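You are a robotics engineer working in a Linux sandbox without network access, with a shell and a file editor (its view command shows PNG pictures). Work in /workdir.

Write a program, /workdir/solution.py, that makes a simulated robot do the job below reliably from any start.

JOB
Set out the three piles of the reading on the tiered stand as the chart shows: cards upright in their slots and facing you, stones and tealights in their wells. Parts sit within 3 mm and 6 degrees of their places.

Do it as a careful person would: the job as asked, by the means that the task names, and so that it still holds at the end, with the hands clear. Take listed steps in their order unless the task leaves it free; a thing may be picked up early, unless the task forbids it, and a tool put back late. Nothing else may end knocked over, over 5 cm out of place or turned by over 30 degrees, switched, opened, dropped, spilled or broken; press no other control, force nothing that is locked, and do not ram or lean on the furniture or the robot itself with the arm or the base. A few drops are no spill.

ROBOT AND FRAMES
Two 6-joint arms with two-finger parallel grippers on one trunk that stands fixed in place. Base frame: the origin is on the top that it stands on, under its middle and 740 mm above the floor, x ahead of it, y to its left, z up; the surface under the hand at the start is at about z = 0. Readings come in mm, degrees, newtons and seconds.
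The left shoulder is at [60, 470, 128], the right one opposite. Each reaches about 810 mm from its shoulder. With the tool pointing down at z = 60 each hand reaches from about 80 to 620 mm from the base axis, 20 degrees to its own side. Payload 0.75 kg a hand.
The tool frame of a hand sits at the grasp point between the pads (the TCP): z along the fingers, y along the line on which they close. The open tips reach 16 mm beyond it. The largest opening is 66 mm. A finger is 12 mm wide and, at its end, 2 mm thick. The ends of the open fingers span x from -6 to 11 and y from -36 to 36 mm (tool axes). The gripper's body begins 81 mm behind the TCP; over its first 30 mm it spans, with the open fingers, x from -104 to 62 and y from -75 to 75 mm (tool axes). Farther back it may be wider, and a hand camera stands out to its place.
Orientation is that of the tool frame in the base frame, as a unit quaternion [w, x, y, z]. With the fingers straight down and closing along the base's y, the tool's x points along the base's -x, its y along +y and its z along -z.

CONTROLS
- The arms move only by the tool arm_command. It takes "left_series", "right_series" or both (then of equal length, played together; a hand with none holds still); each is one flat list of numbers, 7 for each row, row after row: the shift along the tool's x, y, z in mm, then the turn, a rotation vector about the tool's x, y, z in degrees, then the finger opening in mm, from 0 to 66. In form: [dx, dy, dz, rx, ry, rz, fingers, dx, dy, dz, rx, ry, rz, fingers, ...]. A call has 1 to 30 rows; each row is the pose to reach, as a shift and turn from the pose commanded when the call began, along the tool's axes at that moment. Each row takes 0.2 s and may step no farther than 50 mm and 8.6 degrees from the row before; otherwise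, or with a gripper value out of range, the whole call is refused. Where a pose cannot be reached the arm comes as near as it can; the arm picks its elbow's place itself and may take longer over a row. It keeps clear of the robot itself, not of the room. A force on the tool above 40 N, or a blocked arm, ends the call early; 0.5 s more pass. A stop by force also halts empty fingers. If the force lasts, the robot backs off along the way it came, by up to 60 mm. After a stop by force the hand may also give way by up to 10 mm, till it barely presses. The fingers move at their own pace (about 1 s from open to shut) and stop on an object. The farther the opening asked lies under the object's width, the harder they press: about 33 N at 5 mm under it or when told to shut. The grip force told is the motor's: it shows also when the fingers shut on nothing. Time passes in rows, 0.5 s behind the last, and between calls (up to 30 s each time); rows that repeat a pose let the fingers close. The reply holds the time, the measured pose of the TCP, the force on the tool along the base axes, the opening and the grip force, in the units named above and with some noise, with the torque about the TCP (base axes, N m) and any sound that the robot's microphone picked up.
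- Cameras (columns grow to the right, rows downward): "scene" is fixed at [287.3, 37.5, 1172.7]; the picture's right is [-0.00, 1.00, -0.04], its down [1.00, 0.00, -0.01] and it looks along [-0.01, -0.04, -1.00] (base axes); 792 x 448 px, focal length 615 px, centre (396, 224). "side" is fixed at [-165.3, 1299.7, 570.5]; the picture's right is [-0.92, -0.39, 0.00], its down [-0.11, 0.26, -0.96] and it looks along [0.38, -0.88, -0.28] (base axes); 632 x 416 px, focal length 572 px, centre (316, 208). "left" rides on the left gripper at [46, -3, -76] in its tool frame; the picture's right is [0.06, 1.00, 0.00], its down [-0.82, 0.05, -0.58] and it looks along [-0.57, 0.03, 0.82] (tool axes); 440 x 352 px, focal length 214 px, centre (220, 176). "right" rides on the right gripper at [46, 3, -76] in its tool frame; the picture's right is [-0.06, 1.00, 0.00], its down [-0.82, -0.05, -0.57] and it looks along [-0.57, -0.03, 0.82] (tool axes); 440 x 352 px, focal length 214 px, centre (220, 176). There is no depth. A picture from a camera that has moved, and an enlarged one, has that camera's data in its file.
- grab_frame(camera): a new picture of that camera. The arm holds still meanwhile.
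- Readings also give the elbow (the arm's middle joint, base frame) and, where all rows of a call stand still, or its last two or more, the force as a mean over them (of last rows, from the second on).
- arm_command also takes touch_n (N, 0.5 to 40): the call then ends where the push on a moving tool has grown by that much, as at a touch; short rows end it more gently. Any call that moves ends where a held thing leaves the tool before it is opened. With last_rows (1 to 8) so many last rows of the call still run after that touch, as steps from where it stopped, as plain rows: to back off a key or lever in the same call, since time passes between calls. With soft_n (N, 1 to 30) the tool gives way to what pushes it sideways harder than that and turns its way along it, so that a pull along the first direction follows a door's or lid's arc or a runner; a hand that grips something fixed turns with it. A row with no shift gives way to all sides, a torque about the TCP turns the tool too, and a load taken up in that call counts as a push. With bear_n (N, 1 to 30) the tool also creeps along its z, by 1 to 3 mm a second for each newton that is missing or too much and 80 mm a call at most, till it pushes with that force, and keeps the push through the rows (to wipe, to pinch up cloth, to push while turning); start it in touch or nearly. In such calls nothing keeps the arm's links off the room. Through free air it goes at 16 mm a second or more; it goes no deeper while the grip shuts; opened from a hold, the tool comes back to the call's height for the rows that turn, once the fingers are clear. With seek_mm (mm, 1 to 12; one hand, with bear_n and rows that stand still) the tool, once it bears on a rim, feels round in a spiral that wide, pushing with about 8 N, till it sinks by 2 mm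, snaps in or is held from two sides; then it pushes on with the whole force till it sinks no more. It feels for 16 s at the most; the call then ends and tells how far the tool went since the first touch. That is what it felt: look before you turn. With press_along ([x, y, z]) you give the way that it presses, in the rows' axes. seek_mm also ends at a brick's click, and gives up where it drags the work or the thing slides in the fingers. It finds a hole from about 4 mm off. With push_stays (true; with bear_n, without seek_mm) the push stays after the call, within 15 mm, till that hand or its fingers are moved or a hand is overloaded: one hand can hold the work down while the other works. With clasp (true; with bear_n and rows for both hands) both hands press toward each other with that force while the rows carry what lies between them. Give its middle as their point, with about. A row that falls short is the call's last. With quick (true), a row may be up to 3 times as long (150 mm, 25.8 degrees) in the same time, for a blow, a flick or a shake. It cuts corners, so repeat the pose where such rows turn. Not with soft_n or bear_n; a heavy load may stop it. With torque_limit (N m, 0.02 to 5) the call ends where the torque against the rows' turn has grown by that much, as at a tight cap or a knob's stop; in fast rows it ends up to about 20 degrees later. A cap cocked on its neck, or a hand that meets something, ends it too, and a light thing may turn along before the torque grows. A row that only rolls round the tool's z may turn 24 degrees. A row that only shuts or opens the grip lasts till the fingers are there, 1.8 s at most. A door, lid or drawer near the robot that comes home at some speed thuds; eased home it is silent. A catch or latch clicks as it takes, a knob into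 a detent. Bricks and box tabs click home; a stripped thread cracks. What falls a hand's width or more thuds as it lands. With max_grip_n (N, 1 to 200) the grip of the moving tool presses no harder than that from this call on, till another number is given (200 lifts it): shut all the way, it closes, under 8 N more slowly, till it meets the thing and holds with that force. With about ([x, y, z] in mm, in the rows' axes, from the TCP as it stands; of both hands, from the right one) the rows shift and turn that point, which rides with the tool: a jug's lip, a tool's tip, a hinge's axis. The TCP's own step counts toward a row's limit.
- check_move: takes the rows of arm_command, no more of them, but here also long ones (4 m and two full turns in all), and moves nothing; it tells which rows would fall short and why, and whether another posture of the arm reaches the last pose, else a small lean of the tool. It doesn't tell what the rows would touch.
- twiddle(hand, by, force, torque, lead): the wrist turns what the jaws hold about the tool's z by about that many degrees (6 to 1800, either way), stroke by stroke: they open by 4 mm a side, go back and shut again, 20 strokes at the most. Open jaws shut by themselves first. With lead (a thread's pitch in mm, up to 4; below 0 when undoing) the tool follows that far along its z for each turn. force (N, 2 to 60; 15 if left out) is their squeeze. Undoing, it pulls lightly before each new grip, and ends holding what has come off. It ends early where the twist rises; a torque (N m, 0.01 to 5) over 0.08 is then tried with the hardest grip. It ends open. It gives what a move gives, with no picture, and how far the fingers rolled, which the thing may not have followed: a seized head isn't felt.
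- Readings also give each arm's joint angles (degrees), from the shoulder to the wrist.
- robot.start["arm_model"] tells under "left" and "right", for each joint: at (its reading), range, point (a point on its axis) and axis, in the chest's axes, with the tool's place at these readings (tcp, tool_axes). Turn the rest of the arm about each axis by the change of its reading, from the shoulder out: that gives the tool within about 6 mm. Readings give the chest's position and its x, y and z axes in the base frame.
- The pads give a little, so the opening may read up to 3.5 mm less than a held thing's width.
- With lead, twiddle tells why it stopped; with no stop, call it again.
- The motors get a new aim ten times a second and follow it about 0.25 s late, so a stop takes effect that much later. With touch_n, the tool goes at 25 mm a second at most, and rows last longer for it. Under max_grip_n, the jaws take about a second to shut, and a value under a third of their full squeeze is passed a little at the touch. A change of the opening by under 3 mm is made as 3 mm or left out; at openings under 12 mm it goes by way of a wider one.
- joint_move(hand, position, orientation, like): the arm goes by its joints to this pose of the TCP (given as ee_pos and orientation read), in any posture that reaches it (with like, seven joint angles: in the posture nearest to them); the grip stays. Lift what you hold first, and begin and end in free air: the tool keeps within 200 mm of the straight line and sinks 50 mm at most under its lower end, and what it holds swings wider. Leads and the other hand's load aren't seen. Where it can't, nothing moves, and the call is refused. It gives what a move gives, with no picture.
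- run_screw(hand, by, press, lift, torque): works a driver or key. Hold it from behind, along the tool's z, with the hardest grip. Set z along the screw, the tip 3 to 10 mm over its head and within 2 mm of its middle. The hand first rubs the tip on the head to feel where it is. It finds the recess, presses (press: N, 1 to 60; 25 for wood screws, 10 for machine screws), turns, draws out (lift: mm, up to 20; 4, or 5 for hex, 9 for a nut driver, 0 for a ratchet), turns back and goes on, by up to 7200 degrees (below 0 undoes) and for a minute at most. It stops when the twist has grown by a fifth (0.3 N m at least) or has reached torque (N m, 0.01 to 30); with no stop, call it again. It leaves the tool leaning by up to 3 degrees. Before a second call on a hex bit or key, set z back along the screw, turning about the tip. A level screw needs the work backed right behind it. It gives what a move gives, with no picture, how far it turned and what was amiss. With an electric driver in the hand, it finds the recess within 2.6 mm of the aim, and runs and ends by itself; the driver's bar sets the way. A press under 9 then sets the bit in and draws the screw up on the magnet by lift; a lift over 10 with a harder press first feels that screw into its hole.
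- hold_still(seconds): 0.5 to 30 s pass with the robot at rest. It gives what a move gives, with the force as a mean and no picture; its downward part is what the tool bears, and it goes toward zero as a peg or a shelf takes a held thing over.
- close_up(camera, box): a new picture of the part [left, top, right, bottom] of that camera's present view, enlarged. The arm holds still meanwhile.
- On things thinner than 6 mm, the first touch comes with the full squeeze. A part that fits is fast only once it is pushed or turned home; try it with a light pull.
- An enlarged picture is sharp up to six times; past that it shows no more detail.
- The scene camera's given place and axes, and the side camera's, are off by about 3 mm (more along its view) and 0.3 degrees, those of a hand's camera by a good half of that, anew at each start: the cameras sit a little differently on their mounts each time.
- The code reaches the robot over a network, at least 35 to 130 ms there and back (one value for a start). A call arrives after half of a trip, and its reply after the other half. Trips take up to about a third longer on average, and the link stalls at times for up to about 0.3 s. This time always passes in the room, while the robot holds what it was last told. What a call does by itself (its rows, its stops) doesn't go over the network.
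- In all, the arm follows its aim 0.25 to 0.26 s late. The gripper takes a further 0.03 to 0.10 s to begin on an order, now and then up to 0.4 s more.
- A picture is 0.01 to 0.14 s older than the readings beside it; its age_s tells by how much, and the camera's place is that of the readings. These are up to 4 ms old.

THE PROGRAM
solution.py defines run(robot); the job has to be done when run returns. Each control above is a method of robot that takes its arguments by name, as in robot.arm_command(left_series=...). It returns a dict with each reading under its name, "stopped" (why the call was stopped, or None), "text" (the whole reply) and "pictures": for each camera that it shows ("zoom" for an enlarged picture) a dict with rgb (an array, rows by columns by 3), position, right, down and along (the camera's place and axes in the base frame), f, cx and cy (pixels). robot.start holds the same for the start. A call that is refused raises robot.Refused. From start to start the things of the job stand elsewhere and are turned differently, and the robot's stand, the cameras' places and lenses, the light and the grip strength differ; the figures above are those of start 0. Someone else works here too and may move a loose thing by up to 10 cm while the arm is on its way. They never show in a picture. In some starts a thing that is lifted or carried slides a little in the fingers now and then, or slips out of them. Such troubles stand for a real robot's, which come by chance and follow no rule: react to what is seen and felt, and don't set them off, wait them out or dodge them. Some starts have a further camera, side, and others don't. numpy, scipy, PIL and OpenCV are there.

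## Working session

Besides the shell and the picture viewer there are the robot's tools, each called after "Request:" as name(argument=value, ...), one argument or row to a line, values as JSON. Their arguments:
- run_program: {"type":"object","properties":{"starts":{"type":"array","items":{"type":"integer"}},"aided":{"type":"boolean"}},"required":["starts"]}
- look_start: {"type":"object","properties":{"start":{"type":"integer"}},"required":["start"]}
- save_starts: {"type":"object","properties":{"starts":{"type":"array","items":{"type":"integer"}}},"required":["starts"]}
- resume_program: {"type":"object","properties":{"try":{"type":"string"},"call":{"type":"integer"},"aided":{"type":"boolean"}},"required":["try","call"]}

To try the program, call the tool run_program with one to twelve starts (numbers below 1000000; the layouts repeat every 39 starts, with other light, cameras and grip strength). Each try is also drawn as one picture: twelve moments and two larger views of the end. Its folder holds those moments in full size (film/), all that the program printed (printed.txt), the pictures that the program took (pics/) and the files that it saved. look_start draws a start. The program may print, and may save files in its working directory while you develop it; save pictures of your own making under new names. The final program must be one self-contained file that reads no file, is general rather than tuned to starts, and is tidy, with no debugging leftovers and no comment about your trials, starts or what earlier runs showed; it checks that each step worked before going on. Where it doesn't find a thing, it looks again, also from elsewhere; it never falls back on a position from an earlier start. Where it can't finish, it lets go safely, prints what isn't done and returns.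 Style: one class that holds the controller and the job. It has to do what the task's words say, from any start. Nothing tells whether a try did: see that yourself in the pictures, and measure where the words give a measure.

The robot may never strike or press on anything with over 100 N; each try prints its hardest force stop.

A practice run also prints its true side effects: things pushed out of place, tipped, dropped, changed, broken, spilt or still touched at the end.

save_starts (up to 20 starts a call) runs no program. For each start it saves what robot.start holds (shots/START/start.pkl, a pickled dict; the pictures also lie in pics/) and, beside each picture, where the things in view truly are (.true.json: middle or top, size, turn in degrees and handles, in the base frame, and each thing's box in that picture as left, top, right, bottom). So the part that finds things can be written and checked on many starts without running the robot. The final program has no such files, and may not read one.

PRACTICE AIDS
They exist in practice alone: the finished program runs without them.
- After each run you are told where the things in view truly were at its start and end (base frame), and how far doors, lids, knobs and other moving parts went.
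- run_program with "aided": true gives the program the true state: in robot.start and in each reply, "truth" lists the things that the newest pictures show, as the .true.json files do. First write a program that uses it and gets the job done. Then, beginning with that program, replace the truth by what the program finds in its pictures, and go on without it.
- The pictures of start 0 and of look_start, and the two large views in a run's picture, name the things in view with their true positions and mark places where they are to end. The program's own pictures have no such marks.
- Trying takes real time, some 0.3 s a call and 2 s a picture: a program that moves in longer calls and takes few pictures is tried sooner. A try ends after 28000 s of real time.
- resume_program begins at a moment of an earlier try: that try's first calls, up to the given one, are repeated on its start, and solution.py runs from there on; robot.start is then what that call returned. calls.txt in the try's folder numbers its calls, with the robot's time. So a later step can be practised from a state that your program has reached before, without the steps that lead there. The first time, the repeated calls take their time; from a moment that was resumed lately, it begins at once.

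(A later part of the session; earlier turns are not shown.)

```bash
cd /workdir && cat src/e_look.py
```

```text
    # ---- looking

    def view(self, picture, arm):
        pose = self.camera_pose(arm, arm.error, arm.read_q) if arm else self.scene_pose
        balls = [arm_balls(a.shoulder, a.q[None], gripper_balls(a.width))[0] for a in self.arms]
        view = make_view(picture, given_pose(picture) if pose is None else pose, np.vstack(balls))
        view.camera = arm.name if arm else "scene"
        return view

    def look(self, arm=None):
        """A picture from an arm's camera, or else from the scene camera."""
        camera = arm.name if arm else "scene"
        return self.view(self.robot.grab_frame(camera=camera)["pictures"][camera], arm)

    def zoom(self, arm, points, most=6.0):
        """An enlarged picture of the part of a camera's view that holds these points."""
        camera = arm.name if arm else "scene"
        whole = self.view(self.robot.start["pictures"][camera], arm)
        pixels = np.clip(project(whole, np.asarray(points, float)), 0, whole.size)
        scale = np.clip((np.ptp(pixels, axis=0) / whole.size).max(), 1 / most, 1)
        size = np.ceil(scale * whole.size / 2) * 2
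        corner = np.clip((pixels.min(0) + pixels.max(0) - size) // 2, 0, whole.size - size)
        box = np.r_[corner, corner + size].astype(int).tolist()
        view = self.view(self.robot.close_up(camera=camera, box=box)["pictures"]["zoom"], arm)
        view.zoom = view.f / whole.f
        return view

    def vantage(self, arm, points, wishes, distances, yaws=range(-180, 180, 30), skip=()):
        """Joint angles from which the camera has these points in plain view, or None.

        wishes are directions to look in and distances how far off, the best first.
        """
        points = np.atleast_2d(points)
        rank, distance, yaw, aim = [a.ravel() for a in np.meshgrid(
            range(len(wishes)), np.array(distances, float), yaws, range(len(SIGHTS)))]
        sight = unit(wishes)[rank]
        axes = pointing_down(yaw)
        axes = swing((axes @ SIGHTS[aim, :, None])[..., 0], sight) @ axes
        eyes = (points.min(0) + points.max(0)) / 2 - distance[:, None] * sight
        tools = frame(eyes - axes @ arm.mount[:3, 3], axes)
        q = inverse(arm.shoulder, tools)
        cost = (np.minimum(0.4 * rank, 0.8 + 0.1 * rank) + np.abs(distance - distances[0]) / 80
                + np.linalg.norm((q - arm.q) * TRAVEL, axis=1) / 700 + 0.3 * aim
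                + np.maximum(0, 45 - q[:, 2]) / 30)
        usable = np.flatnonzero(in_range(q))
        if len(usable):
            gaps = self.gaps(arm, q[usable], self.hand_balls(arm, WIDEST), self.obstacles())
            usable = usable[gaps > 16]
        view = self.view(self.robot.start["pictures"][arm.name], arm)
        blockers, others = self.blockers(skip), self.balls_now(self.other(arm))
        own, best = gripper_balls(WIDEST), (np.inf, None)
        for i in usable[np.argsort(cost[usable])]:
            if cost[i] > best[0]:
                break
            view.pose = tools[i] @ arm.mount
            view.balls = np.vstack([others, np.c_[place(tools[i], own[:, :3]), own[:, 3]]])
            missed = 1 - (seen(view, points, blockers) & in_picture(view, points, 12)).mean()
            if missed < 0.7 and cost[i] + 12 * missed < best[0]:
                best = cost[i] + 12 * missed, q[i]
        return best[1]

    def face(self, arm, points, wishes, distances, **options):
        """Bring an arm's camera to where it sees these points; False if there is no way."""
        q = self.vantage(arm, points, wishes, distances, **options)
        if q is not None:
            self.travel(arm, q, WIDEST)
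        return q is not None

    def ahead(self, *directions):
        """Directions of the stand's frame, in the base frame."""
        return np.array(directions, float) @ self.stand[:3, :3].T

    # ---- calibration

    def steady(self, view, doubt=0.25, also=()):
        """Correct a view's camera pose by what it shows of the stand."""
        fit = resect(view, moved_edges(self.stand, stand_edges()), self.blockers() + list(also),
                     doubt)
        self.fitted("stand", view, None, fit)
        if fit.count >= 12 and fit.share > 0.45:
            view.pose = fit.pose
        return fit

    def sight_stand(self, arm):
        """Find the stand in the arm's picture and refine what is known of the arm."""
        view = self.look(arm)
        fit = self.steady(view, (7.5, 3, 3, 1.5, 1)[min(len(arm.sightings), 4)])
        if fit.count < 50 or fit.share < 0.5:
            return None
        slack = np.diag(np.square([0.2] * 3 + [0.05] * 3))
        spread = np.linalg.inv(fit.information / 2 + 1e-6 * np.eye(6)) + slack
        arm.sightings.append(Record(read_q=arm.read_q, pose=fit.pose,
                                    weight=np.linalg.cholesky(np.linalg.inv(spread)).T))

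        def misses(error):
            parts = [s.weight @ difference(s.pose, self.camera_pose(arm, error, s.read_q))
                     for s in arm.sightings]
            return np.concatenate([part / (1 + part @ part / 40) ** 0.25 for part in parts]
                                  + [error / UNKNOWNS])

        before = arm.q
        arm.error = least_squares(misses, arm.error, x_scale=UNKNOWNS, max_nfev=25).x
        self.correct(arm)
        arm.goal = arm.goal + arm.q - before
        return view

    def calibrate(self, arm):
        """Look at the stand from many postures, to learn where the arm truly is."""
        side, views = arm.side, []
        forth, across = self.ahead((1, 0, 0), (0, -side, 0))
        postures = [((-10, 60), 0.2 * across, 330, 0), ((0, 110), 0.1 * across, 270, -80),
                    ((0, 110), 0.3 * across, 270, 80), ((0, -60), 0.9 * across, 280, 90),
                    ((0, -20), 0.6 * across, 260, -90), ((0, 60), 0.7 * forth, 270, 0),
                    ((-30, 130), -0.3 * forth, 260, -30), ((-20, -90), 1.3 * across, 260, -90)]
        for attempt in range(2):
            for (x, y), slant, distance, yaw in postures:
                wishes = [slant + more * across - UP for more in (0, 0.2, 0.45, 0.8)]
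                if self.face(arm, place(self.stand, (x, side * y, 70)), wishes,
                             distance + 25 * attempt + np.array([0, 30, 60]), yaws=[side * yaw]):
                    views.append(self.sight_stand(arm))
            views = [view for view in views if view is not None]
            if len(views) >= 6:
                break
        if len(views) < 4:
            raise Trouble(f"the {arm.name} camera cannot make out the stand")
        self.learn_grey(views)

    def learn_grey(self, views):
        """Take a camera's colour cast from the grey mat."""
        points = plan_grid(np.arange(-108, 150, 8.0), np.arange(-280, 280, 8.0), MAT_TOP)
        points, solids = place(self.stand, points.reshape(-1, 3)), stand_solids(self.stand)
        points = points[clearance(np.c_[points, np.full(len(points), 6.0)][:, None], solids) > 0]
        self.greys[views[0].camera] = hue(np.vstack(
            [colours_at(view, points)[seen(view, points, solids)] for view in views]))

    # ---- the survey

    def survey(self):
        """Find the stand and the chart, read the chart, and find the cards and parts."""
        for arm in self.arms:
            self.anchor(arm, 30.0)
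        for arm in self.arms:
            self.park(arm)
            self.set_fingers(arm, 0.0)
            arm.idle_squeeze = arm.squeeze
            self.set_fingers(arm, WIDEST)
        self.find_furniture()
        for arm in self.arms:
            self.calibrate(arm)
            if not self.things:
                self.read_chart(arm)
            if self.things:
                self.find_cards(arm, arm.side, 0)
            self.park(arm)
        if not self.things:
            raise Trouble("the chart cannot be read")
        for attempt in range(4):
            for arm in self.arms:
                if self.missing(cards=True):
                    self.find_cards(arm, arm.side if attempt < 3 else -arm.side, attempt)
                    self.park(arm)
        self.surveyed = True
        self.find_parts()

    def missing(self, cards):
        return [thing for thing in self.things
                if thing.pose is None and (thing.kind == "card") == cards]

    def find_furniture(self):
        for attempt in range(3):
            view = self.look()
            stand, fit = find_stand(view)
            view.pose = stand @ invert(fit.pose) @ view.pose
            chart = find_chart(view, stand)
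            if fit.share > 0.55 and chart.share > 0.5:
                self.stand, self.chart, self.scene_pose = stand, chart.pose, view.pose
                self.learn_grey([view])
                return
            for arm in self.arms:
                self.travel(arm, arm.q + [6 * arm.side, -8, 0, 0, 0, 0])
        raise Trouble("the stand or the chart is not to be seen")

    def read_chart(self, arm):
        """Learn from the chart which card and which parts go where."""
        faces, spots = {}, {}
        for attempt in range(3):
            for piles in ((0, 1, 2),) if attempt == 0 else ((0,), (1,), (2,)):
                if all((step, pile) in faces and (kind, pile) in spots
                       for pile in piles for step in range(3) for kind in WELLS):
                    continue
                ys = [CHART_COLUMNS[pile] + y for pile in piles for y in (24, -24)]
                points = place(self.chart, [(-2, y - 45 * (z < 50), z) for y in ys
                                            for z in (25, 60, 160, 260)])
                wishes = self.ahead(*[(1, -arm.side * k, -0.6 - 0.3 * attempt)
                                      for k in (0.2, 0.4, 0.6, 0.9)])
                if not self.face(arm, points, wishes, (380, 430, 480, 330)):
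                    continue
                fit = fit_edges([self.look(arm)], chart_edges(), self.chart, (9, 9, 6, 1, 1, 2),
                                (12, 8, 6, 4, 3, 2), tolerance=1.0)
                if fit.share > 0.55:
                    self.chart = fit.pose
                    self.read_piles(arm, piles, faces, spots)
        if len(faces) < 9 or len(spots) < 6:
            return
        self.things = [Record(kind="card", name=f"the {STEP_NAMES[step]} card of pile {pile + 1}",
                              face=face, edges=face_edges(face), goal=self.slot(step, pile))
                       for (step, pile), face in faces.items()]
        for kind in WELLS:
            names = [key for key in PART_COLOURS if key[1] == kind]
            unlike = [[np.linalg.norm(spots[kind, pile] - PART_COLOURS[key]) for key in names]
                      for pile in range(3)]
            self.things += [Record(kind=kind, colour=names[i][0], goal=self.well(kind, pile),
                                   name=f"the {names[i][0]} {kind} of pile {pile + 1}")
                            for pile, i in zip(*linear_sum_assignment(unlike))]
        for thing in self.things:
            vars(thing).update(pose=None, exact=False, done=False, false_leads=[])

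    def read_piles(self, arm, piles, faces, spots):
        """Add the pictures of some piles' cards and the colours of their parts."""
        views = [self.zoom(arm, place(self.chart, box_corners((0, CHART_COLUMNS[pile] - 22, z),
                                                              (0, 50, half))))
                 for pile in piles for z, half in ((72, 53), (191, 69))]
        fit = fit_edges(views, chart_edges(), self.chart, (2, 2, 2, 0.3, 0.2, 0.2), (8, 5, 4, 3),
                        tolerance=1.2)
        for view, pile in product(views, piles if fit.share > 0.5 else ()):
            for step in range(3):
                points = thumbnail_points(fit.pose, step, pile)
                if seen(view, points[::14, ::12].reshape(-1, 3)).all():
                    faces.setdefault((step, pile), sample(view.rgb, project(view, points)))
            for kind, (across, up) in CHART_SPOTS.items():
                y = CHART_COLUMNS[pile]
                ring = place(fit.pose, turn(0, np.arange(0, 360, 30))[:, :, 1] * 6
                             + (0, y + across, up))
                paper = place(fit.pose, [(0, y - 29 + k, up) for k in (-2, 0, 2)])
                if seen(view, np.vstack([ring, paper])).all():
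                    spots[kind, pile] = hue(colours_at(view, ring)) - hue(colours_at(view, paper))

    def find_cards(self, arm, side, attempt):
        """Look for the missing cards in the holders on one side of the stand."""
        middle = self.stand @ frame(((35, -30, 90, 35)[attempt], side * 345, 0))
        points = place(middle, box_corners((0, 0, 135), (115, 55, 18)))
        slants = (0.3, 0.5, 0, -0.3, 0.8) if side == arm.side else (1.0, 1.3, 1.6)
        wishes = self.ahead(*[(1, side * k, -1.3) for k in slants])
        if not self.face(arm, points, wishes, (330, 370, 290, 410, 460)):
            return
        view, cards = self.zoom(arm, points, 1.3), self.missing(cards=True)
        found = find_faces(view, [card.face for card in cards], middle)
        for (score, pose), card in sorted(zip(found, cards), key=lambda pair: -pair[0][0]):
            others = [other.pose for other in self.things if other.pose is not None]
            if score > 0.72 and all(np.linalg.norm((other - pose)[:3, 3] * [1, 0.2, 1]) > 14
                                    for other in others):
                card.pose = pose
        poses = [None if card.pose is None else
                 self.fit_card(view, card, card.pose, (5, 5, 0.5, 0.2, 0.7, 3), 4) for card in cards]
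        for card, pose in zip(cards, poses):
            card.pose, card.exact = pose, pose is not None
            if card.exact:
                self.racks.append(frame(pose[:3, 3], turn(2, heading(pose))))

    def fit_card(self, view, card, pose, spread, reach=8, leans=(0,)):
        """The pose of a card in a view, or None; it is within about spread of this pose."""
        solids, fits = self.blockers([card]), []
        depth = (middle_of("card", pose) - view.pose[:3, 3]) @ view.pose[:3, 2]
        for lean in leans:
            start = nudged(pose, [0, 0, 0, 0, lean, 0])
            _, shift = best_shift(view, moved_edges(start, card.edges), solids, reach)
            fits.append(fit_edges([view], card.edges, pose, spread, (5, 4, 3, 2, 2), solids, 0.9,
                                  start=shifted(start, view.pose[:3, :2] @ shift * depth / view.f)))
        fit = max(fits, key=lambda fit: fit.count)
        self.fitted("card", view, card, fit)
        return fit.pose if fit.share > 0.5 and fit.count >= 20 else None

    def fitted(self, *what):
        pass

    def see_card(self, arm, card):
        """Measure how a card stands where it was last known, from where the arm's camera is."""
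        view = self.look(arm)
        self.steady(view, 0.5)
        seat, slack = frame(card.pose[:3, 3], turn(2, heading(card.pose))), 3.0
        for step, pile in product(range(3), range(3)):
            slot = self.slot(step, pile).pose
            if np.linalg.norm((seat - slot)[:2, 3]) < 10:
                seat, slack = slot, 0.5
        pose = self.fit_card(view, card, seat, (3, 4, 4, 3, 4, 2), 8, (-4.5, 0, 4.5))
        if pose is not None and abs(pose[2, 3] - seat[2, 3]) < 6 and abs(pose[2, 1]) < 0.04:
            pose = self.fit_card(view, card, seat, (slack, 1.5, 0.5, 0.1, 4, 0.7), 6,
                                 [difference(seat, pose)[4]])
        card.exact = pose is not None
        card.pose = pose if card.exact else card.pose

    def measure_card(self, arm, card):
        """Look at the head of a standing card from close by."""
        points = place(card.pose, [(-3, y, z) for y in (-40, 0, 40) for z in (95, 118, 140)])
        for downs, distances in (((1.4, 2.0, 1.0), (210, 250, 300)), ((0.8, 1.1), (280, 330, 240))):
            wishes = self.ahead(*[(1, -arm.side * across, -down) for down in downs
                                  for across in (0, 0.5, -0.5, 1.0)])
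            if self.face(arm, points, wishes, distances, skip=[card]):
                self.see_card(arm, card)
            if card.exact:
                return
        raise Trouble(f"{card.name} is not where it was")

    # ---- finding the stones and the tealights

    def classify(self, view):
        if not hasattr(view, "classes"):
            covers = [place(card.pose, box_corners((0, 0, 80), (3, 52, 66)))
                      for card in self.things if card.kind == "card" and card.pose is not None]
            covers.append(place(self.chart, box_corners((0, 0, 162), (1, 214, 144))))
            view.classes = colour_classes(view, self.greys[view.camera], covers)

    def blobs(self, view, part):
        self.classify(view)
        return [blob for blob in find_blobs(view, part, self.ground() + stand_solids(self.stand))
                if all(np.linalg.norm(blob.point - lead) > 20 for lead in part.false_leads)]

    def spot_parts(self, view):
        """Give a rough place to each part that is missing or has been moved."""
        for part in self.things:
            if part.kind == "card" or any(part is arm.held for arm in self.arms):
                continue
            blobs = self.blobs(view, part)
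            if part.pose is not None:
                middle = middle_of(part.kind, part.pose)
                if any(np.linalg.norm(project(view, middle) - blob.pixel) * np.linalg.norm(
                        middle - view.pose[:3, 3]) / view.f < 12 for blob in blobs):
                    continue
                gone = seen(view, box_corners(middle + 6 * UP, 6), self.blockers([part])).all()
                blobs = [blob for blob in blobs if gone and blob.flaw < 0.8
                         and np.linalg.norm(blob.point - middle) < 150]
            if blobs and blobs[0].flaw < 1.2:
                part.pose = pose_about(part.kind, blobs[0].point)
                part.exact = part.done = False

    def find_parts(self):
        """Look over the table, from above and then by hand, till no part is missing."""
        self.spot_parts(self.look())
        tour = [(190, 120), (60, 245), (220, 320), (-130, 200), (60, 470), (-150, 30), (170, -20),
                (-60, 450)]
        for (x, y), arm in product(tour, self.arms):
            if not self.missing(cards=False):
                break
            self.park(self.other(arm))
            wishes = self.ahead(*[(a, -arm.side * b, -1) for a, b in
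                                  ((0, 0), (0.25, 0), (0, 0.3), (0.3, 0.4), (0.5, 0), (0, 0.8))])
            if self.face(arm, place(self.stand, box_corners((x, arm.side * y, 20), (60, 60, 0))),
                         wishes, (330, 290, 380)):
                self.spot_parts(self.look(arm))

    def close_views(self, arm, part):
        """Two enlarged views of a part and its neighbours, from well apart."""
        views = []
        for _ in range(3):
            middle = middle_of(part.kind, part.pose)
            wishes = [-UP] + [slant * axes[:, 0] - UP for slant in (0.35, 0.7, 1.1)
                              for axes in turn(2, np.arange(0, 360, 45))]
            wishes = [wish for wish in wishes
                      if all(angle_between(wish, middle - view.pose[:3, 3]) > 30 for view in views)]
            if len(views) == 2 or not self.face(arm, box_corners(middle + 4 * UP, 9), wishes,
                                                (200, 240, 290), skip=[part]):
                break
            view = self.zoom(arm, box_corners(middle, (50, 50, 10)), 2.3)
            if self.on_stand(middle):
                self.steady(view, 0.4)
            self.spot_parts(view)
            if self.blob_at(view, part, part.pose) is None:
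                self.spot_parts(self.look(arm))
            else:
                views.append(view)
        return views

    def blob_at(self, view, part, pose):
        """The blob in a view that stands for a part at about this pose."""
        middle = middle_of(part.kind, pose)
        pixel, size = project(view, middle), np.linalg.norm(middle - view.pose[:3, 3]) / view.f
        return next((blob for blob in self.blobs(view, part)
                     if np.linalg.norm(blob.pixel - pixel) * size < 25), None)

    def measure_part(self, part):
        """Find a part's exact pose from close by, and its neighbours' too."""
        middle = middle_of(part.kind, part.pose)
        for arm in sorted(self.arms, key=lambda arm: np.linalg.norm(arm.shoulder - middle)):
            self.park(self.other(arm))
            views = self.close_views(arm, part)
            for other in self.things:
                if other.kind != "card" and other.pose is not None and (
                        other is part or not other.exact):
                    blobs = [self.blob_at(view, other, other.pose) for view in views]
                    blobs = [blob for blob in blobs if blob is not None]
                    if len(blobs) == 2 or (blobs and other is part):
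                        fit = fit_part(other.kind, blobs, self.blockers([other]))
                        self.fitted("part", blobs[0].view, other, fit)
                        if fit.share > 0.45 and fit.count >= 22 * len(blobs):
                            other.pose, other.exact = self.settled(other, fit.pose, blobs), True
            if part.exact:
                return
            if views:
                part.false_leads.append(middle_of(part.kind, part.pose))
                break
        part.pose = None
        raise Trouble(f"{part.name} is not where it seemed to be")

    def settled(self, part, pose, blobs):
        """A measured pose, set true on the table or the mat where it nearly is."""
        middle, axis = middle_of(part.kind, pose), pose[:3, 2]
        if self.on_stand(middle):
            return pose
        if angle_between(axis, UP) < 8:
            axis, height = UP, HALF_SIZES[part.kind][2]
        elif part.kind == "stone" and abs(axis[2]) < 0.1:
            axis, height = axis * [1, 1, 0], HALF_SIZES[part.kind][0]
        else:
            return pose
        x, y, z = place(invert(self.stand), middle)
        inside = min(x - MAT_FRONT, MAT_BACK - x, MAT_HALF_WIDTH - abs(y))
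        level = MAT_TOP * (inside + z - height > MAT_TOP / 2)
        if z - height > level + 6:
            return pose
        resting = pose_about(part.kind, np.r_[middle[:2], level + height], axis)
        upward = np.abs(resting[2, :3])
        return fit_edges([blob.view for blob in blobs], partial(outline_edges, part.kind), resting,
                         np.r_[6 * (1 - upward), 4 * upward] + 0.02, (10, 6, 4, 4),
                         self.blockers([part]), 2.0, aim=0.25).pose

    def on_stand(self, point):
        x, y, _ = place(invert(self.stand), point)
        return STAND_FRONT < x < STAND_BACK and abs(y) < STAND_HALF_WIDTH
```

```bash
cd /workdir && cat src/b_edges.py src/c_find.py
```

```text
# --------------------------------------------------------------------------
# Pictures and edge models

# An edge is a fall in one of the first three tones, or else any step in colour.
BRIGHTNESS, WARMTH, LIKENESS, GREENNESS, CONTRAST = range(5)


def make_view(picture, pose, balls):
    """A picture with its camera's pose and the robot's balls at that moment."""
    smooth = cv2.GaussianBlur(picture["rgb"].astype(np.float32), (0, 0), 0.7)
    logs = np.log(smooth + 8)
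    tones = np.dstack([np.log(smooth.mean(2) + 8), 1.2 * (logs[..., 0] - logs[..., 2]),
                       np.zeros_like(logs[..., 0]), 3 * (logs[..., 1] - logs.mean(2))])
    return Record(rgb=smooth, tones=tones, pose=pose, balls=balls, f=picture["f"], zoom=1.0,
                  centre=np.array([picture["cx"], picture["cy"]]) - 0.5,
                  size=np.array(smooth.shape[1::-1]))


def given_pose(picture):
    left, _, right = np.linalg.svd(np.transpose([picture[k] for k in ("right", "down", "along")]))
    return frame(picture["position"], left @ right)


def project(view, points):
    local = (points - view.pose[:3, 3]) @ view.pose[:3, :3]
    return view.centre + view.f * local[..., :2] / np.maximum(local[..., 2:], 1e-3)


def rays(view, pixels):
    flat = (np.asarray(pixels, float) - view.centre) / view.f
    return unit(np.concatenate([flat, np.ones_like(flat[..., :1])], axis=-1) @ view.pose[:3, :3].T)


def on_level(view, pixels, z):
    """Where the rays through pixels meet the level z."""
    eye, directions = view.pose[:3, 3], rays(view, pixels)
    return eye + directions * (z - eye[2]) / directions[..., 2:]


def sample(image, pixels):
    """The image at pixels of shape (rows, columns, 2)."""
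    pixels = np.clip(pixels, -9, 9999).astype(np.float32)
    return cv2.remap(image, pixels[..., 0], pixels[..., 1], cv2.INTER_CUBIC,
                     borderMode=cv2.BORDER_REPLICATE)


def in_picture(view, points, border=3):
    pixels = project(view, points)
    return ((pixels > border) & (pixels < view.size - 1 - border)).all(-1)


def seen(view, points, solids=()):
    return in_picture(view, points) & ~hidden(view.pose[:3, 3], points, solids, view.balls)


def edge(a, b, dark, tone, step=8.0, trim=4.0):
    """Rows of point, direction, direction of the lower tone, and kind of tone."""
    a, b = np.array(a, float), np.array(b, float)
    length = np.linalg.norm(b - a)
    places = np.linspace(trim, length - trim, max(3, round(length / step)))
    return np.array([[*(a + unit(b - a) * s), *unit(b - a), *dark, tone] for s in places])


def moved_edges(pose, edges):
    axes = pose[:3, :3]
    return np.c_[place(pose, edges[:, :3]), edges[:, 3:6] @ axes.T, edges[:, 6:9] @ axes.T,
                 edges[:, 9]]


def stand_edges():
    """Slots and wells are dark; the outline is warm wood against the grey mat."""
    edges, half, sides = [], SLOT_HALF_LENGTH, (-STAND_HALF_WIDTH, STAND_HALF_WIDTH)
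    for i, top in enumerate(STEP_TOPS):
        start = STEP_START + i * STEP_DEPTH
        x = start + STEP_DEPTH / 2
        for y in PILE_YS:
            edges += [edge((x + dx, y - half, top + dz), (x + dx, y + half, top + dz),
                           (-np.sign(dx), 0, 0), BRIGHTNESS)
                      for dx, dz in ((1.4, -1.4), (-1.8, -0.6))]
            edges += [edge((x - 0.8, y + end, top - 2), (x + 1.2, y + end, top - 2),
                           (0, -np.sign(end), 0), BRIGHTNESS, trim=0.8) for end in (-half, half)]
        edges += [edge((start, y, top - 2.2), (start + STEP_DEPTH, y, top - 2.2),
                       (0, np.sign(y), 0), WARMTH, 4) for y in sides]
    edges += [edge((STAND_FRONT, y, TRAY_TOP - 2.2), (STEP_START, y, TRAY_TOP - 2.2),
                   (0, np.sign(y), 0), WARMTH, 4) for y in sides]
    edges += [edge((x, sides[0], z - 2.2), (x, sides[1], z - 2.2), (np.sign(x), 0, 0), WARMTH)
              for x, z in ((STAND_FRONT, TRAY_TOP), (STAND_BACK, STEP_TOPS[-1]))]
    for y in PILE_YS:
        for well in WELLS.values():
            for axes in turn(2, np.arange(0, 360, 15)):
                point = (WELL_X, y + well.y, TRAY_TOP - 1.65) + well.radius * axes[:, 0]
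                edges.append([[*point, *axes[:, 1], *-axes[:, 0], BRIGHTNESS]])
    return np.vstack(edges)


def lay_edges(view, edges, solids):
    """Pixels of the edges, their normals toward the lower tone, and which are seen."""
    points, eye = edges[:, :3], view.pose[:3, 3]
    pixels = project(view, points)
    along = unit(project(view, points + 0.5 * edges[:, 3:6]) - pixels)
    normals = along[:, ::-1] * [-1, 1]
    normals *= np.sign(((project(view, points + 0.5 * edges[:, 6:9]) - pixels) * normals)
                       .sum(1, keepdims=True))
    outline = (edges[:, 9] != WARMTH) | (((eye - points) * edges[:, 6:9]).sum(1) < -2)
    return pixels, normals, outline & seen(view, points, solids)


def match_edges(view, edges, solids, radius):
    """For each visible edge point, the nearest fitting step in the picture."""
    pixels, normals, shown = lay_edges(view, edges, solids)
    index = np.flatnonzero(shown)
    pixels, normals = pixels[index], normals[index]
    if not len(index):
        return Record(index=index, pixels=pixels, normals=normals, weights=np.zeros(0))
    steps = np.arange(-radius - 1, radius + 1.01, 0.5)
    rows = np.arange(len(index))
    tones = sample(view.tones, pixels[:, None] + steps[:, None] * normals[:, None])
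    falls, steps = tones[:, :-2] - tones[:, 2:], steps[1:-1]
    contrast = np.linalg.norm(falls[..., [BRIGHTNESS, WARMTH, GREENNESS]], axis=-1)
    falls = np.dstack([falls, 0.7 * contrast])[rows, :, edges[index, 9].astype(int)]
    best = (falls * np.exp(-0.5 * (steps / radius) ** 2))[:, 1:-1].argmax(1) + 1
    before, peak, after = (falls[rows, best + k] for k in (-1, 0, 1))
    curve = np.minimum(before - 2 * peak + after, -1e-6)
    offsets = steps[best] + 0.25 * np.clip((before - after) / curve, -2, 2)
    weights = np.clip((peak - 0.025) / 0.06, 0, 1) * (peak >= np.maximum(before, after) - 0.003)
    return Record(index=index, pixels=pixels + offsets[:, None] * normals, normals=normals,
                  weights=weights)


def fit_edges(views, model, pose, spread, radii, solids=(), tolerance=0.7, aim=1e-3, start=None):
    """Refine the pose of an edge model, searching each of the radii in turn.

    The model is an array of edges, or a function that gives one for a view and a
    pose.  The pose may be off by about spread (six numbers), each camera's aim by
    about aim degrees.  The search begins at start, if that is given.
    """
    first, pose = pose, pose if start is None else start
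    views = [Record(**vars(view)) for view in views]
    spread = np.r_[spread, np.repeat([np.radians(aim) * view.f for view in views], 2)]
    prior, shifts = np.diag(1 / spread ** 2), np.zeros(2 * len(views))
    for radius in radii:
        edges = [model(view, pose) if callable(model) else model for view in views]
        matches = [match_edges(view, moved_edges(pose, own), solids, radius)
                   for view, own in zip(views, edges)]
        weights = np.concatenate([match.weights for match in matches])
        normals = block_diag(*[match.normals for match in matches])

        def misses(at):
            return np.concatenate([
                ((project(view, place(at, own[match.index, :3])) - match.pixels)
                 * match.normals).sum(1) for view, own, match in zip(views, edges, matches)])

        for _ in range(4):
            miss = misses(pose)
            slopes = np.transpose([misses(nudged(pose, d)) - miss for d in 0.01 * np.eye(6)])
            slopes = np.hstack([slopes / 0.01, normals])
            scale = max(0.6 * tolerance, radius / 4)
            trust = 2 * weights / tolerance ** 2 / (1 + (miss / scale) ** 2) ** 2
            information = slopes.T @ (slopes * trust[:, None])
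            pull = slopes.T @ (trust * miss) + prior @ np.r_[difference(first, pose), shifts]
            step = -np.linalg.solve(information + prior, pull)
            pose, shifts = nudged(pose, step[:6]), shifts + step[6:]
            for view, shift in zip(views, step[6:].reshape(-1, 2)):
                view.centre = view.centre + shift
    good = (weights > 0.3) & (np.abs(miss) < tolerance)
    return Record(pose=pose, information=information[:6, :6], count=good.sum(),
                  share=good.sum() / max(len(good), 1))


def best_shift(view, edges, solids, reach):
    """The shift in pixels, up to reach, that lays the edges best on the picture."""
    if not hasattr(view, "slopes"):
        tones = cv2.GaussianBlur(view.tones, (0, 0), 0.8)
        slopes = np.stack([cv2.Sobel(tones, -1, 1, 0), cv2.Sobel(tones, -1, 0, 1)], axis=-1) / 8
        slopes /= np.linalg.norm(slopes, axis=-1, keepdims=True) + 0.04
        view.slopes = np.pad(slopes.transpose(2, 3, 0, 1), [(0, 0)] * 2 + [(60, 60)] * 2)
    pixels, normals, shown = lay_edges(view, edges, solids)
    score = np.zeros((2 * reach + 1,) * 2, np.float32)
    for (u, v), normal, tone in zip(pixels[shown].round().astype(int) + 60, normals[shown],
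                                    edges[shown, 9].astype(int)):
        patch = view.slopes[tone, :, v - reach:v + reach + 1, u - reach:u + reach + 1]
        score -= normal[0] * patch[0] + normal[1] * patch[1]
    v, u = np.unravel_index(score.argmax(), score.shape)
    return score.max(), np.array([u, v]) - reach


def resect(view, edges, solids, doubt):
    """The camera's true pose from known edges; its aim may be off by doubt degrees."""
    first, best = view.pose, (-np.inf, view.pose)
    aims = (-3, 0, 3) if doubt > 3 else (0,)
    rolls = np.arange(-doubt, doubt + 0.1, 1.5) if doubt > 1 else (0,)
    reach = int(min(12, 4 + 8 * doubt) * view.zoom)
    for change in product(aims, aims, rolls):
        view.pose = first @ frame(axes=rotation(change))
        score, (u, v) = best_shift(view, edges[::2], solids, reach)
        if score > best[0]:
            best = score, view.pose @ frame(axes=rotation(np.degrees([v, -u, 0]) / view.f))
    view.pose = guess = best[1]
    fit = fit_edges([view], moved_edges(invert(guess), edges), guess @ invert(first) @ guess,
                    [6 * doubt] * 3 + [1.2 * doubt] * 3, (6, 4, 3, 2, 2)[int(doubt <= 1):], solids,
                    start=guess)
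    view.pose = first
    fit.pose = guess @ invert(fit.pose) @ guess
    return fit


def plan_grid(xs, ys, z):
    x, y = np.meshgrid(xs, ys, indexing="ij")
    return np.dstack([x, y, np.full(x.shape, z)])


def find_stand(view):
    """The pose of the stand, a warm oblong on a grey mat, in a picture from above."""
    grid = plan_grid(np.arange(40, 640, 3.0), np.arange(-520, 520, 3.0), 45.0)
    warmth = sample(view.tones[..., WARMTH], project(view, grid))
    warmth = np.where(in_picture(view, grid), warmth, np.median(warmth)).astype(np.float32)
    local = plan_grid(np.arange(-171, 172, 3.0), np.arange(-240, 241, 3.0), 0.0)
    best = (-np.inf, None)
    for yaw in range(-20, 21, 2):
        x, y, _ = np.moveaxis(np.abs(local @ turn(2, yaw)), -1, 0)
        out = np.maximum(x + STAND_FRONT, y - STAND_HALF_WIDTH)
        inner, ring = (out < 0) & (out > -30), (out > 0) & (out < 24)
        contrast = cv2.filter2D(warmth, -1, inner / inner.sum() - ring / ring.sum())
        where = np.unravel_index(contrast.argmax(), contrast.shape)
        if contrast.max() > best[0]:
            best = contrast.max(), frame(grid[where] * [1, 1, 0], turn(2, yaw))
    rough, edges, best = best[1], stand_edges(), (-np.inf, None)
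    size = (view.pose[2, 3] - 45) / view.f
    for yaw in np.arange(-4, 4.1, 1.0):
        pose = rough @ frame(axes=turn(2, yaw))
        score, shift = best_shift(view, moved_edges(pose, edges), stand_solids(pose),
                                  int(24 / size))
        if score > best[0]:
            best = score, shifted(pose, size * (view.pose[:3, :2] @ shift) * [1, 1, 0])
    fit = fit_edges([view], edges, best[1], (10, 10, 6, 0.4, 0.4, 2), (4, 3, 2, 2),
                    stand_solids(best[1]))
    return frame(fit.pose[:3, 3] * [1, 1, 0], turn(2, heading(fit.pose))), fit



# --------------------------------------------------------------------------
# The chart and the cards

def oblong_edges(y, z, half_width, half_height, inward, step=8.0, tone=BRIGHTNESS):
    """An oblong in the plane x = 0, darker inside (inward 1) or outside (-1)."""
    corners = [(0, y + a * half_width, z + b * half_height)
               for a, b in ((-1, -1), (1, -1), (1, 1), (-1, 1))]
    sides = zip(corners, corners[1:] + corners[:1])
    return [edge(a, b, inward * unit((0, y, z) - np.add(a, b) / 2), tone, step)
            for a, b in sides]


def chart_edges():
    edges = oblong_edges(0, CHART_HEIGHT / 2, CHART_WIDTH / 2, CHART_HEIGHT / 2, -1)
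    del edges[2]
    for y in CHART_COLUMNS:
        for z in CHART_ROWS:
            edges += oblong_edges(y, z, *THUMBNAIL_SIZE[1:] / 2, 1)
    return np.vstack(edges)


def find_chart(view, stand):
    """The pose of the chart, which leans somewhere behind the stand."""
    edges, best = chart_edges(), (-np.inf, None)
    for y in range(-160, 161, 40):
        for yaw in range(-12, 13, 2):
            pose = stand @ frame((225, y, 5), turn(2, yaw) @ turn(1, CHART_LEAN))
            score, shift = best_shift(view, moved_edges(pose, edges), (), 24)
            if score > best[0]:
                middle = place(pose, (0, 0, CHART_ROWS[0]))
                moved = on_level(view, project(view, middle) + shift, middle[2])
                best = score, shifted(pose, moved - middle)
    return fit_edges([view], edges, best[1], (8, 8, 8, 1, 1, 2), (4, 3, 2, 2), tolerance=1.0)


def face_grid(ys, zs):
    """Points of the plane x = 0, laid out as a picture that is seen from the front."""
    y, z = np.meshgrid(ys, zs)
    return np.dstack([0 * y, y, z])


def face_points():
    """One point for each square millimetre of a card's face."""
    return face_grid(CARD_WIDTH / 2 - 0.5 - np.arange(CARD_WIDTH),
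                     CARD_HEIGHT - 0.5 - np.arange(CARD_HEIGHT))


def thumbnail_points(chart, step, pile):
    shares = (face_points() - CARD_HEIGHT / 2 * UP) / (1, CARD_WIDTH, CARD_HEIGHT)
    return place(chart, shares * THUMBNAIL_SIZE + (0, CHART_COLUMNS[pile], CHART_ROWS[step]))


def colour_tones(rgb):
    """Logarithmic brightness, redness and blueness."""
    red, green, blue = np.moveaxis(np.log(np.maximum(rgb, 0) + 4), -1, 0)
    return np.stack([(red + green + blue) / 3, red - green, blue - green], axis=-1)


def colours_at(view, points):
    return sample(view.rgb, project(view, points)[None])[0]


def hue(colours):
    """The typical redness and blueness of some colours."""
    return np.median(colour_tones(colours), axis=0)[1:]


def face_edges(face):
    """An edge model of the picture on a card, without the card's own outline."""
    tone = cv2.GaussianBlur(np.log(np.maximum(face.mean(2), 0) + 8), (0, 0), 0.8)
    slope = np.dstack([cv2.Sobel(tone, -1, 1, 0), cv2.Sobel(tone, -1, 0, 1)]) / 8
    strength, uphill = np.linalg.norm(slope, axis=2), unit(slope)
    pixels = np.dstack(np.meshgrid(np.arange(CARD_WIDTH), np.arange(CARD_HEIGHT)))
    before, after = (sample(strength, pixels + k * uphill) for k in (-1, 1))
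    crest = (strength > np.maximum(before, after)) & (strength > 0.025)
    offset = (before - after) / np.minimum(2 * (before + after - 2 * strength), -1e-9)
    downhill = np.dstack([0 * strength, uphill])
    middle = CARD_HEIGHT / 2 * UP
    points = (face_points() - offset[..., None] * downhill - middle) * PRINT_SCALE + middle
    points[..., 0] = -HALF_SIZES["card"][0]
    edges = []
    for top in range(3, int(CARD_HEIGHT) - 7, 5):
        for left in range(3, int(CARD_WIDTH) - 7, 5):
            cell = (strength * crest)[top:top + 5, left:left + 5]
            at = tuple(np.unravel_index(cell.argmax(), cell.shape) + np.array([top, left]))
            if cell.any():
                edges.append([*points[at], *np.cross((1, 0, 0), downhill[at]), *downhill[at],
                              BRIGHTNESS])
    return np.array(edges)


def find_faces(view, faces, middle):
    """Likeness and pose of the best match for each face among the cards that stand in
    holders about a middle pose.  Only their heads show."""
    def shrunk(rgb):
        return cv2.GaussianBlur(colour_tones(rgb), (0, 0), 1.0)[::2, ::2].astype(np.float32)

    heads = [shrunk(face[1:38]) for face in faces]
    grid = face_grid(np.arange(180, -180, -1.0), np.arange(16, -54, -1.0))
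    found = [(-1.0, None)] * len(faces)
    for yaw in range(-12, 13, 4):
        for x in range(-160, 181, 20):
            plane = middle @ frame((x, 0, RACK_FLOOR + CARD_HEIGHT), turn(2, yaw))
            points = place(plane, grid)
            picture = shrunk(sample(view.rgb, project(view, points)))
            for i, head in enumerate(heads):
                _, score, _, (u, v) = cv2.minMaxLoc(
                    cv2.matchTemplate(picture, head, cv2.TM_CCOEFF_NORMED))
                match = points[2 * v, 2 * u + int(CARD_WIDTH / 2)]
                if score > found[i][0] and in_picture(view, match):
                    top = on_level(view, project(view, match), plane[2, 3] - 1.5)
                    found[i] = score, frame(top - (CARD_HEIGHT - 1.5) * UP, plane[:3, :3])
    return found


# --------------------------------------------------------------------------
# The stones and the tealights

def middle_of(kind, pose):
    return place(pose, HALF_SIZES[kind][2] * UP)


def pose_about(kind, middle, axis=UP):
    """The pose, with a level y axis, of a thing with this middle and axis."""
    axes = turn(2, np.degrees(np.arctan2(axis[1], axis[0]))) @ turn(1, angle_between(axis, UP))
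    return frame(middle - HALF_SIZES[kind][2] * axes[:, 2], axes)


def squared(kind, inside):
    """A thing's pose in the tool's frame once the pads have centred and aligned it."""
    axes = inside[:3, :3]
    if kind == "card":
        axes = swing(axes[:, 0], axes[:, 0] * [0, 1, 0]) @ axes
    else:
        axes = swing(axes[:, 2], axes[:, 2] * [1, 0, 1]) @ axes
    waist = GRIP_HEIGHT[kind] * UP
    return frame(place(inside, waist) * [1, 0, 1] - axes @ waist, axes)


def box_corners(middle, half):
    return middle + np.multiply(half, 2.0 * np.indices((2, 2, 2)).reshape(3, -1).T - 1)


def ring_points(kind):
    around = turn(2, np.arange(0, 360, 6))[:, :, 0]
    return np.vstack([radius * around + z * UP for radius, z in PROFILES[kind]])


def outline_edges(kind, view, pose):
    """The edge model of a round thing's outline in a view."""
    points = ring_points(kind)
    pixels = project(view, place(pose, points)).astype(np.float32)
    hull = cv2.convexHull(pixels, returnPoints=False).ravel()
    hull = np.r_[hull, hull[0]]
    length = np.r_[0, np.linalg.norm(np.diff(pixels[hull], axis=0), axis=1).cumsum()]
    even = np.linspace(0, length[-1], 60, endpoint=False)

    def spaced(along):
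        return np.transpose([np.interp(along % length[-1], length, c) for c in points[hull].T])

    here, step = spaced(even), length[-1] / 200
    return np.c_[here, unit(spaced(even + step) - spaced(even - step)),
                 unit(here - here.mean(0)), np.full(len(here), LIKENESS)]


def paint(mask, view, points, value):
    """Fill what the hull of these points covers in a view."""
    pixels = np.clip(project(view, points), -2e4, 2e4).round().astype(np.int32)
    return cv2.fillConvexPoly(mask, cv2.convexHull(pixels), value)


def colour_classes(view, grey, covers):
    """For each pixel, the number of the nearest colour in the palette; -1 where covered."""
    view.colours = colour_tones(view.rgb) - np.r_[0, grey].astype(np.float32)
    palette = np.float32([*PART_COLOURS.values(), *OTHER_COLOURS])
    chroma = cv2.GaussianBlur(view.colours[..., 1:], (0, 0), 0.8)
    classes = np.linalg.norm(chroma[:, :, None] - palette, axis=-1).argmin(-1).astype(np.int16)
    for points in covers:
        if (((points - view.pose[:3, 3]) @ view.pose[:3, 2]) > 0).any():
            paint(classes, view, points, -1)
    return classes


def coloured_like(view, part):
    return view.classes == list(PART_COLOURS).index((part.colour, part.kind))


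def find_blobs(view, part, supports):
    """Patches of a part's colour and size, the likeliest first."""
    mask = cv2.morphologyEx(np.uint8(coloured_like(view, part)), cv2.MORPH_OPEN, np.ones((2, 2)))
    mask = cv2.morphologyEx(mask, cv2.MORPH_CLOSE, np.ones((5, 5)))
    count, labels, stats, centres = cv2.connectedComponentsWithStats(mask)
    eye, blobs = view.pose[:3, 3], []
    for i in 1 + np.flatnonzero(stats[1:, 4] > 30):
        line = eye + np.arange(40.0, 1700, 2)[:, None] * rays(view, centres[i])
        gaps = clearance(np.c_[line, np.zeros(len(line))][:, None], supports)
        point = line[max(0, np.argmax(gaps < 0) - 10)]
        area = stats[i, 4] * ((point - eye) @ view.pose[:3, 2] / view.f) ** 2 / 900
        spread = np.linalg.eigvalsh(np.cov(np.nonzero(labels == i)))
        fullness = stats[i, 4] / (4 * np.pi * spread[1])
        if gaps.min() < 0 and 0.2 < area < 2.2 and fullness > 0.25:
            blobs.append(Record(point=point, view=view, pixel=centres[i],
                                colour=np.median(view.colours[labels == i], axis=0),
                                flaw=abs(np.log(area)) + 2 * max(0, 0.6 - fullness)))
    return sorted(blobs, key=lambda blob: blob.flaw)


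def set_likeness(view, colour):
    view.tones[..., LIKENESS] = -np.linalg.norm((view.colours - colour) * [0.3, 1, 1], axis=-1)


def crossing(blobs):
    """The point nearest to the lines of sight of some blobs."""
    normal, pull = 1e-3 * np.eye(3), 1e-3 * blobs[0].point
    for blob in blobs:
        ray = rays(blob.view, blob.pixel)
        across = np.eye(3) - np.outer(ray, ray)
        normal, pull = normal + across, pull + across @ blob.view.pose[:3, 3]
    return np.linalg.solve(normal, pull)


def fit_part(kind, blobs, solids):
    """The pose of a round thing, standing or lying, from its blobs in several views."""
    for blob in blobs:
        set_likeness(blob.view, blob.colour)
    views, point = [blob.view for blob in blobs], crossing(blobs)
    axes = [UP, *(turn(2, np.arange(0, 360, 45)) @ (1, 0, 0 if kind == "stone" else 0.8))]
    fits = []
    for axis in axes:
        start = pose_about(kind, point, axis)
        start = shifted(start, point - place(start, ring_points(kind).mean(0) * 0.9))
        fits.append(fit_edges(views, partial(outline_edges, kind), start, (8, 8, 8, 25, 25, 1),
                              (16, 12, 8, 5, 4), solids, 1.2, aim=0.25))
    return max(fits, key=lambda fit: fit.count + 3 * fit.pose[2, 2])
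```

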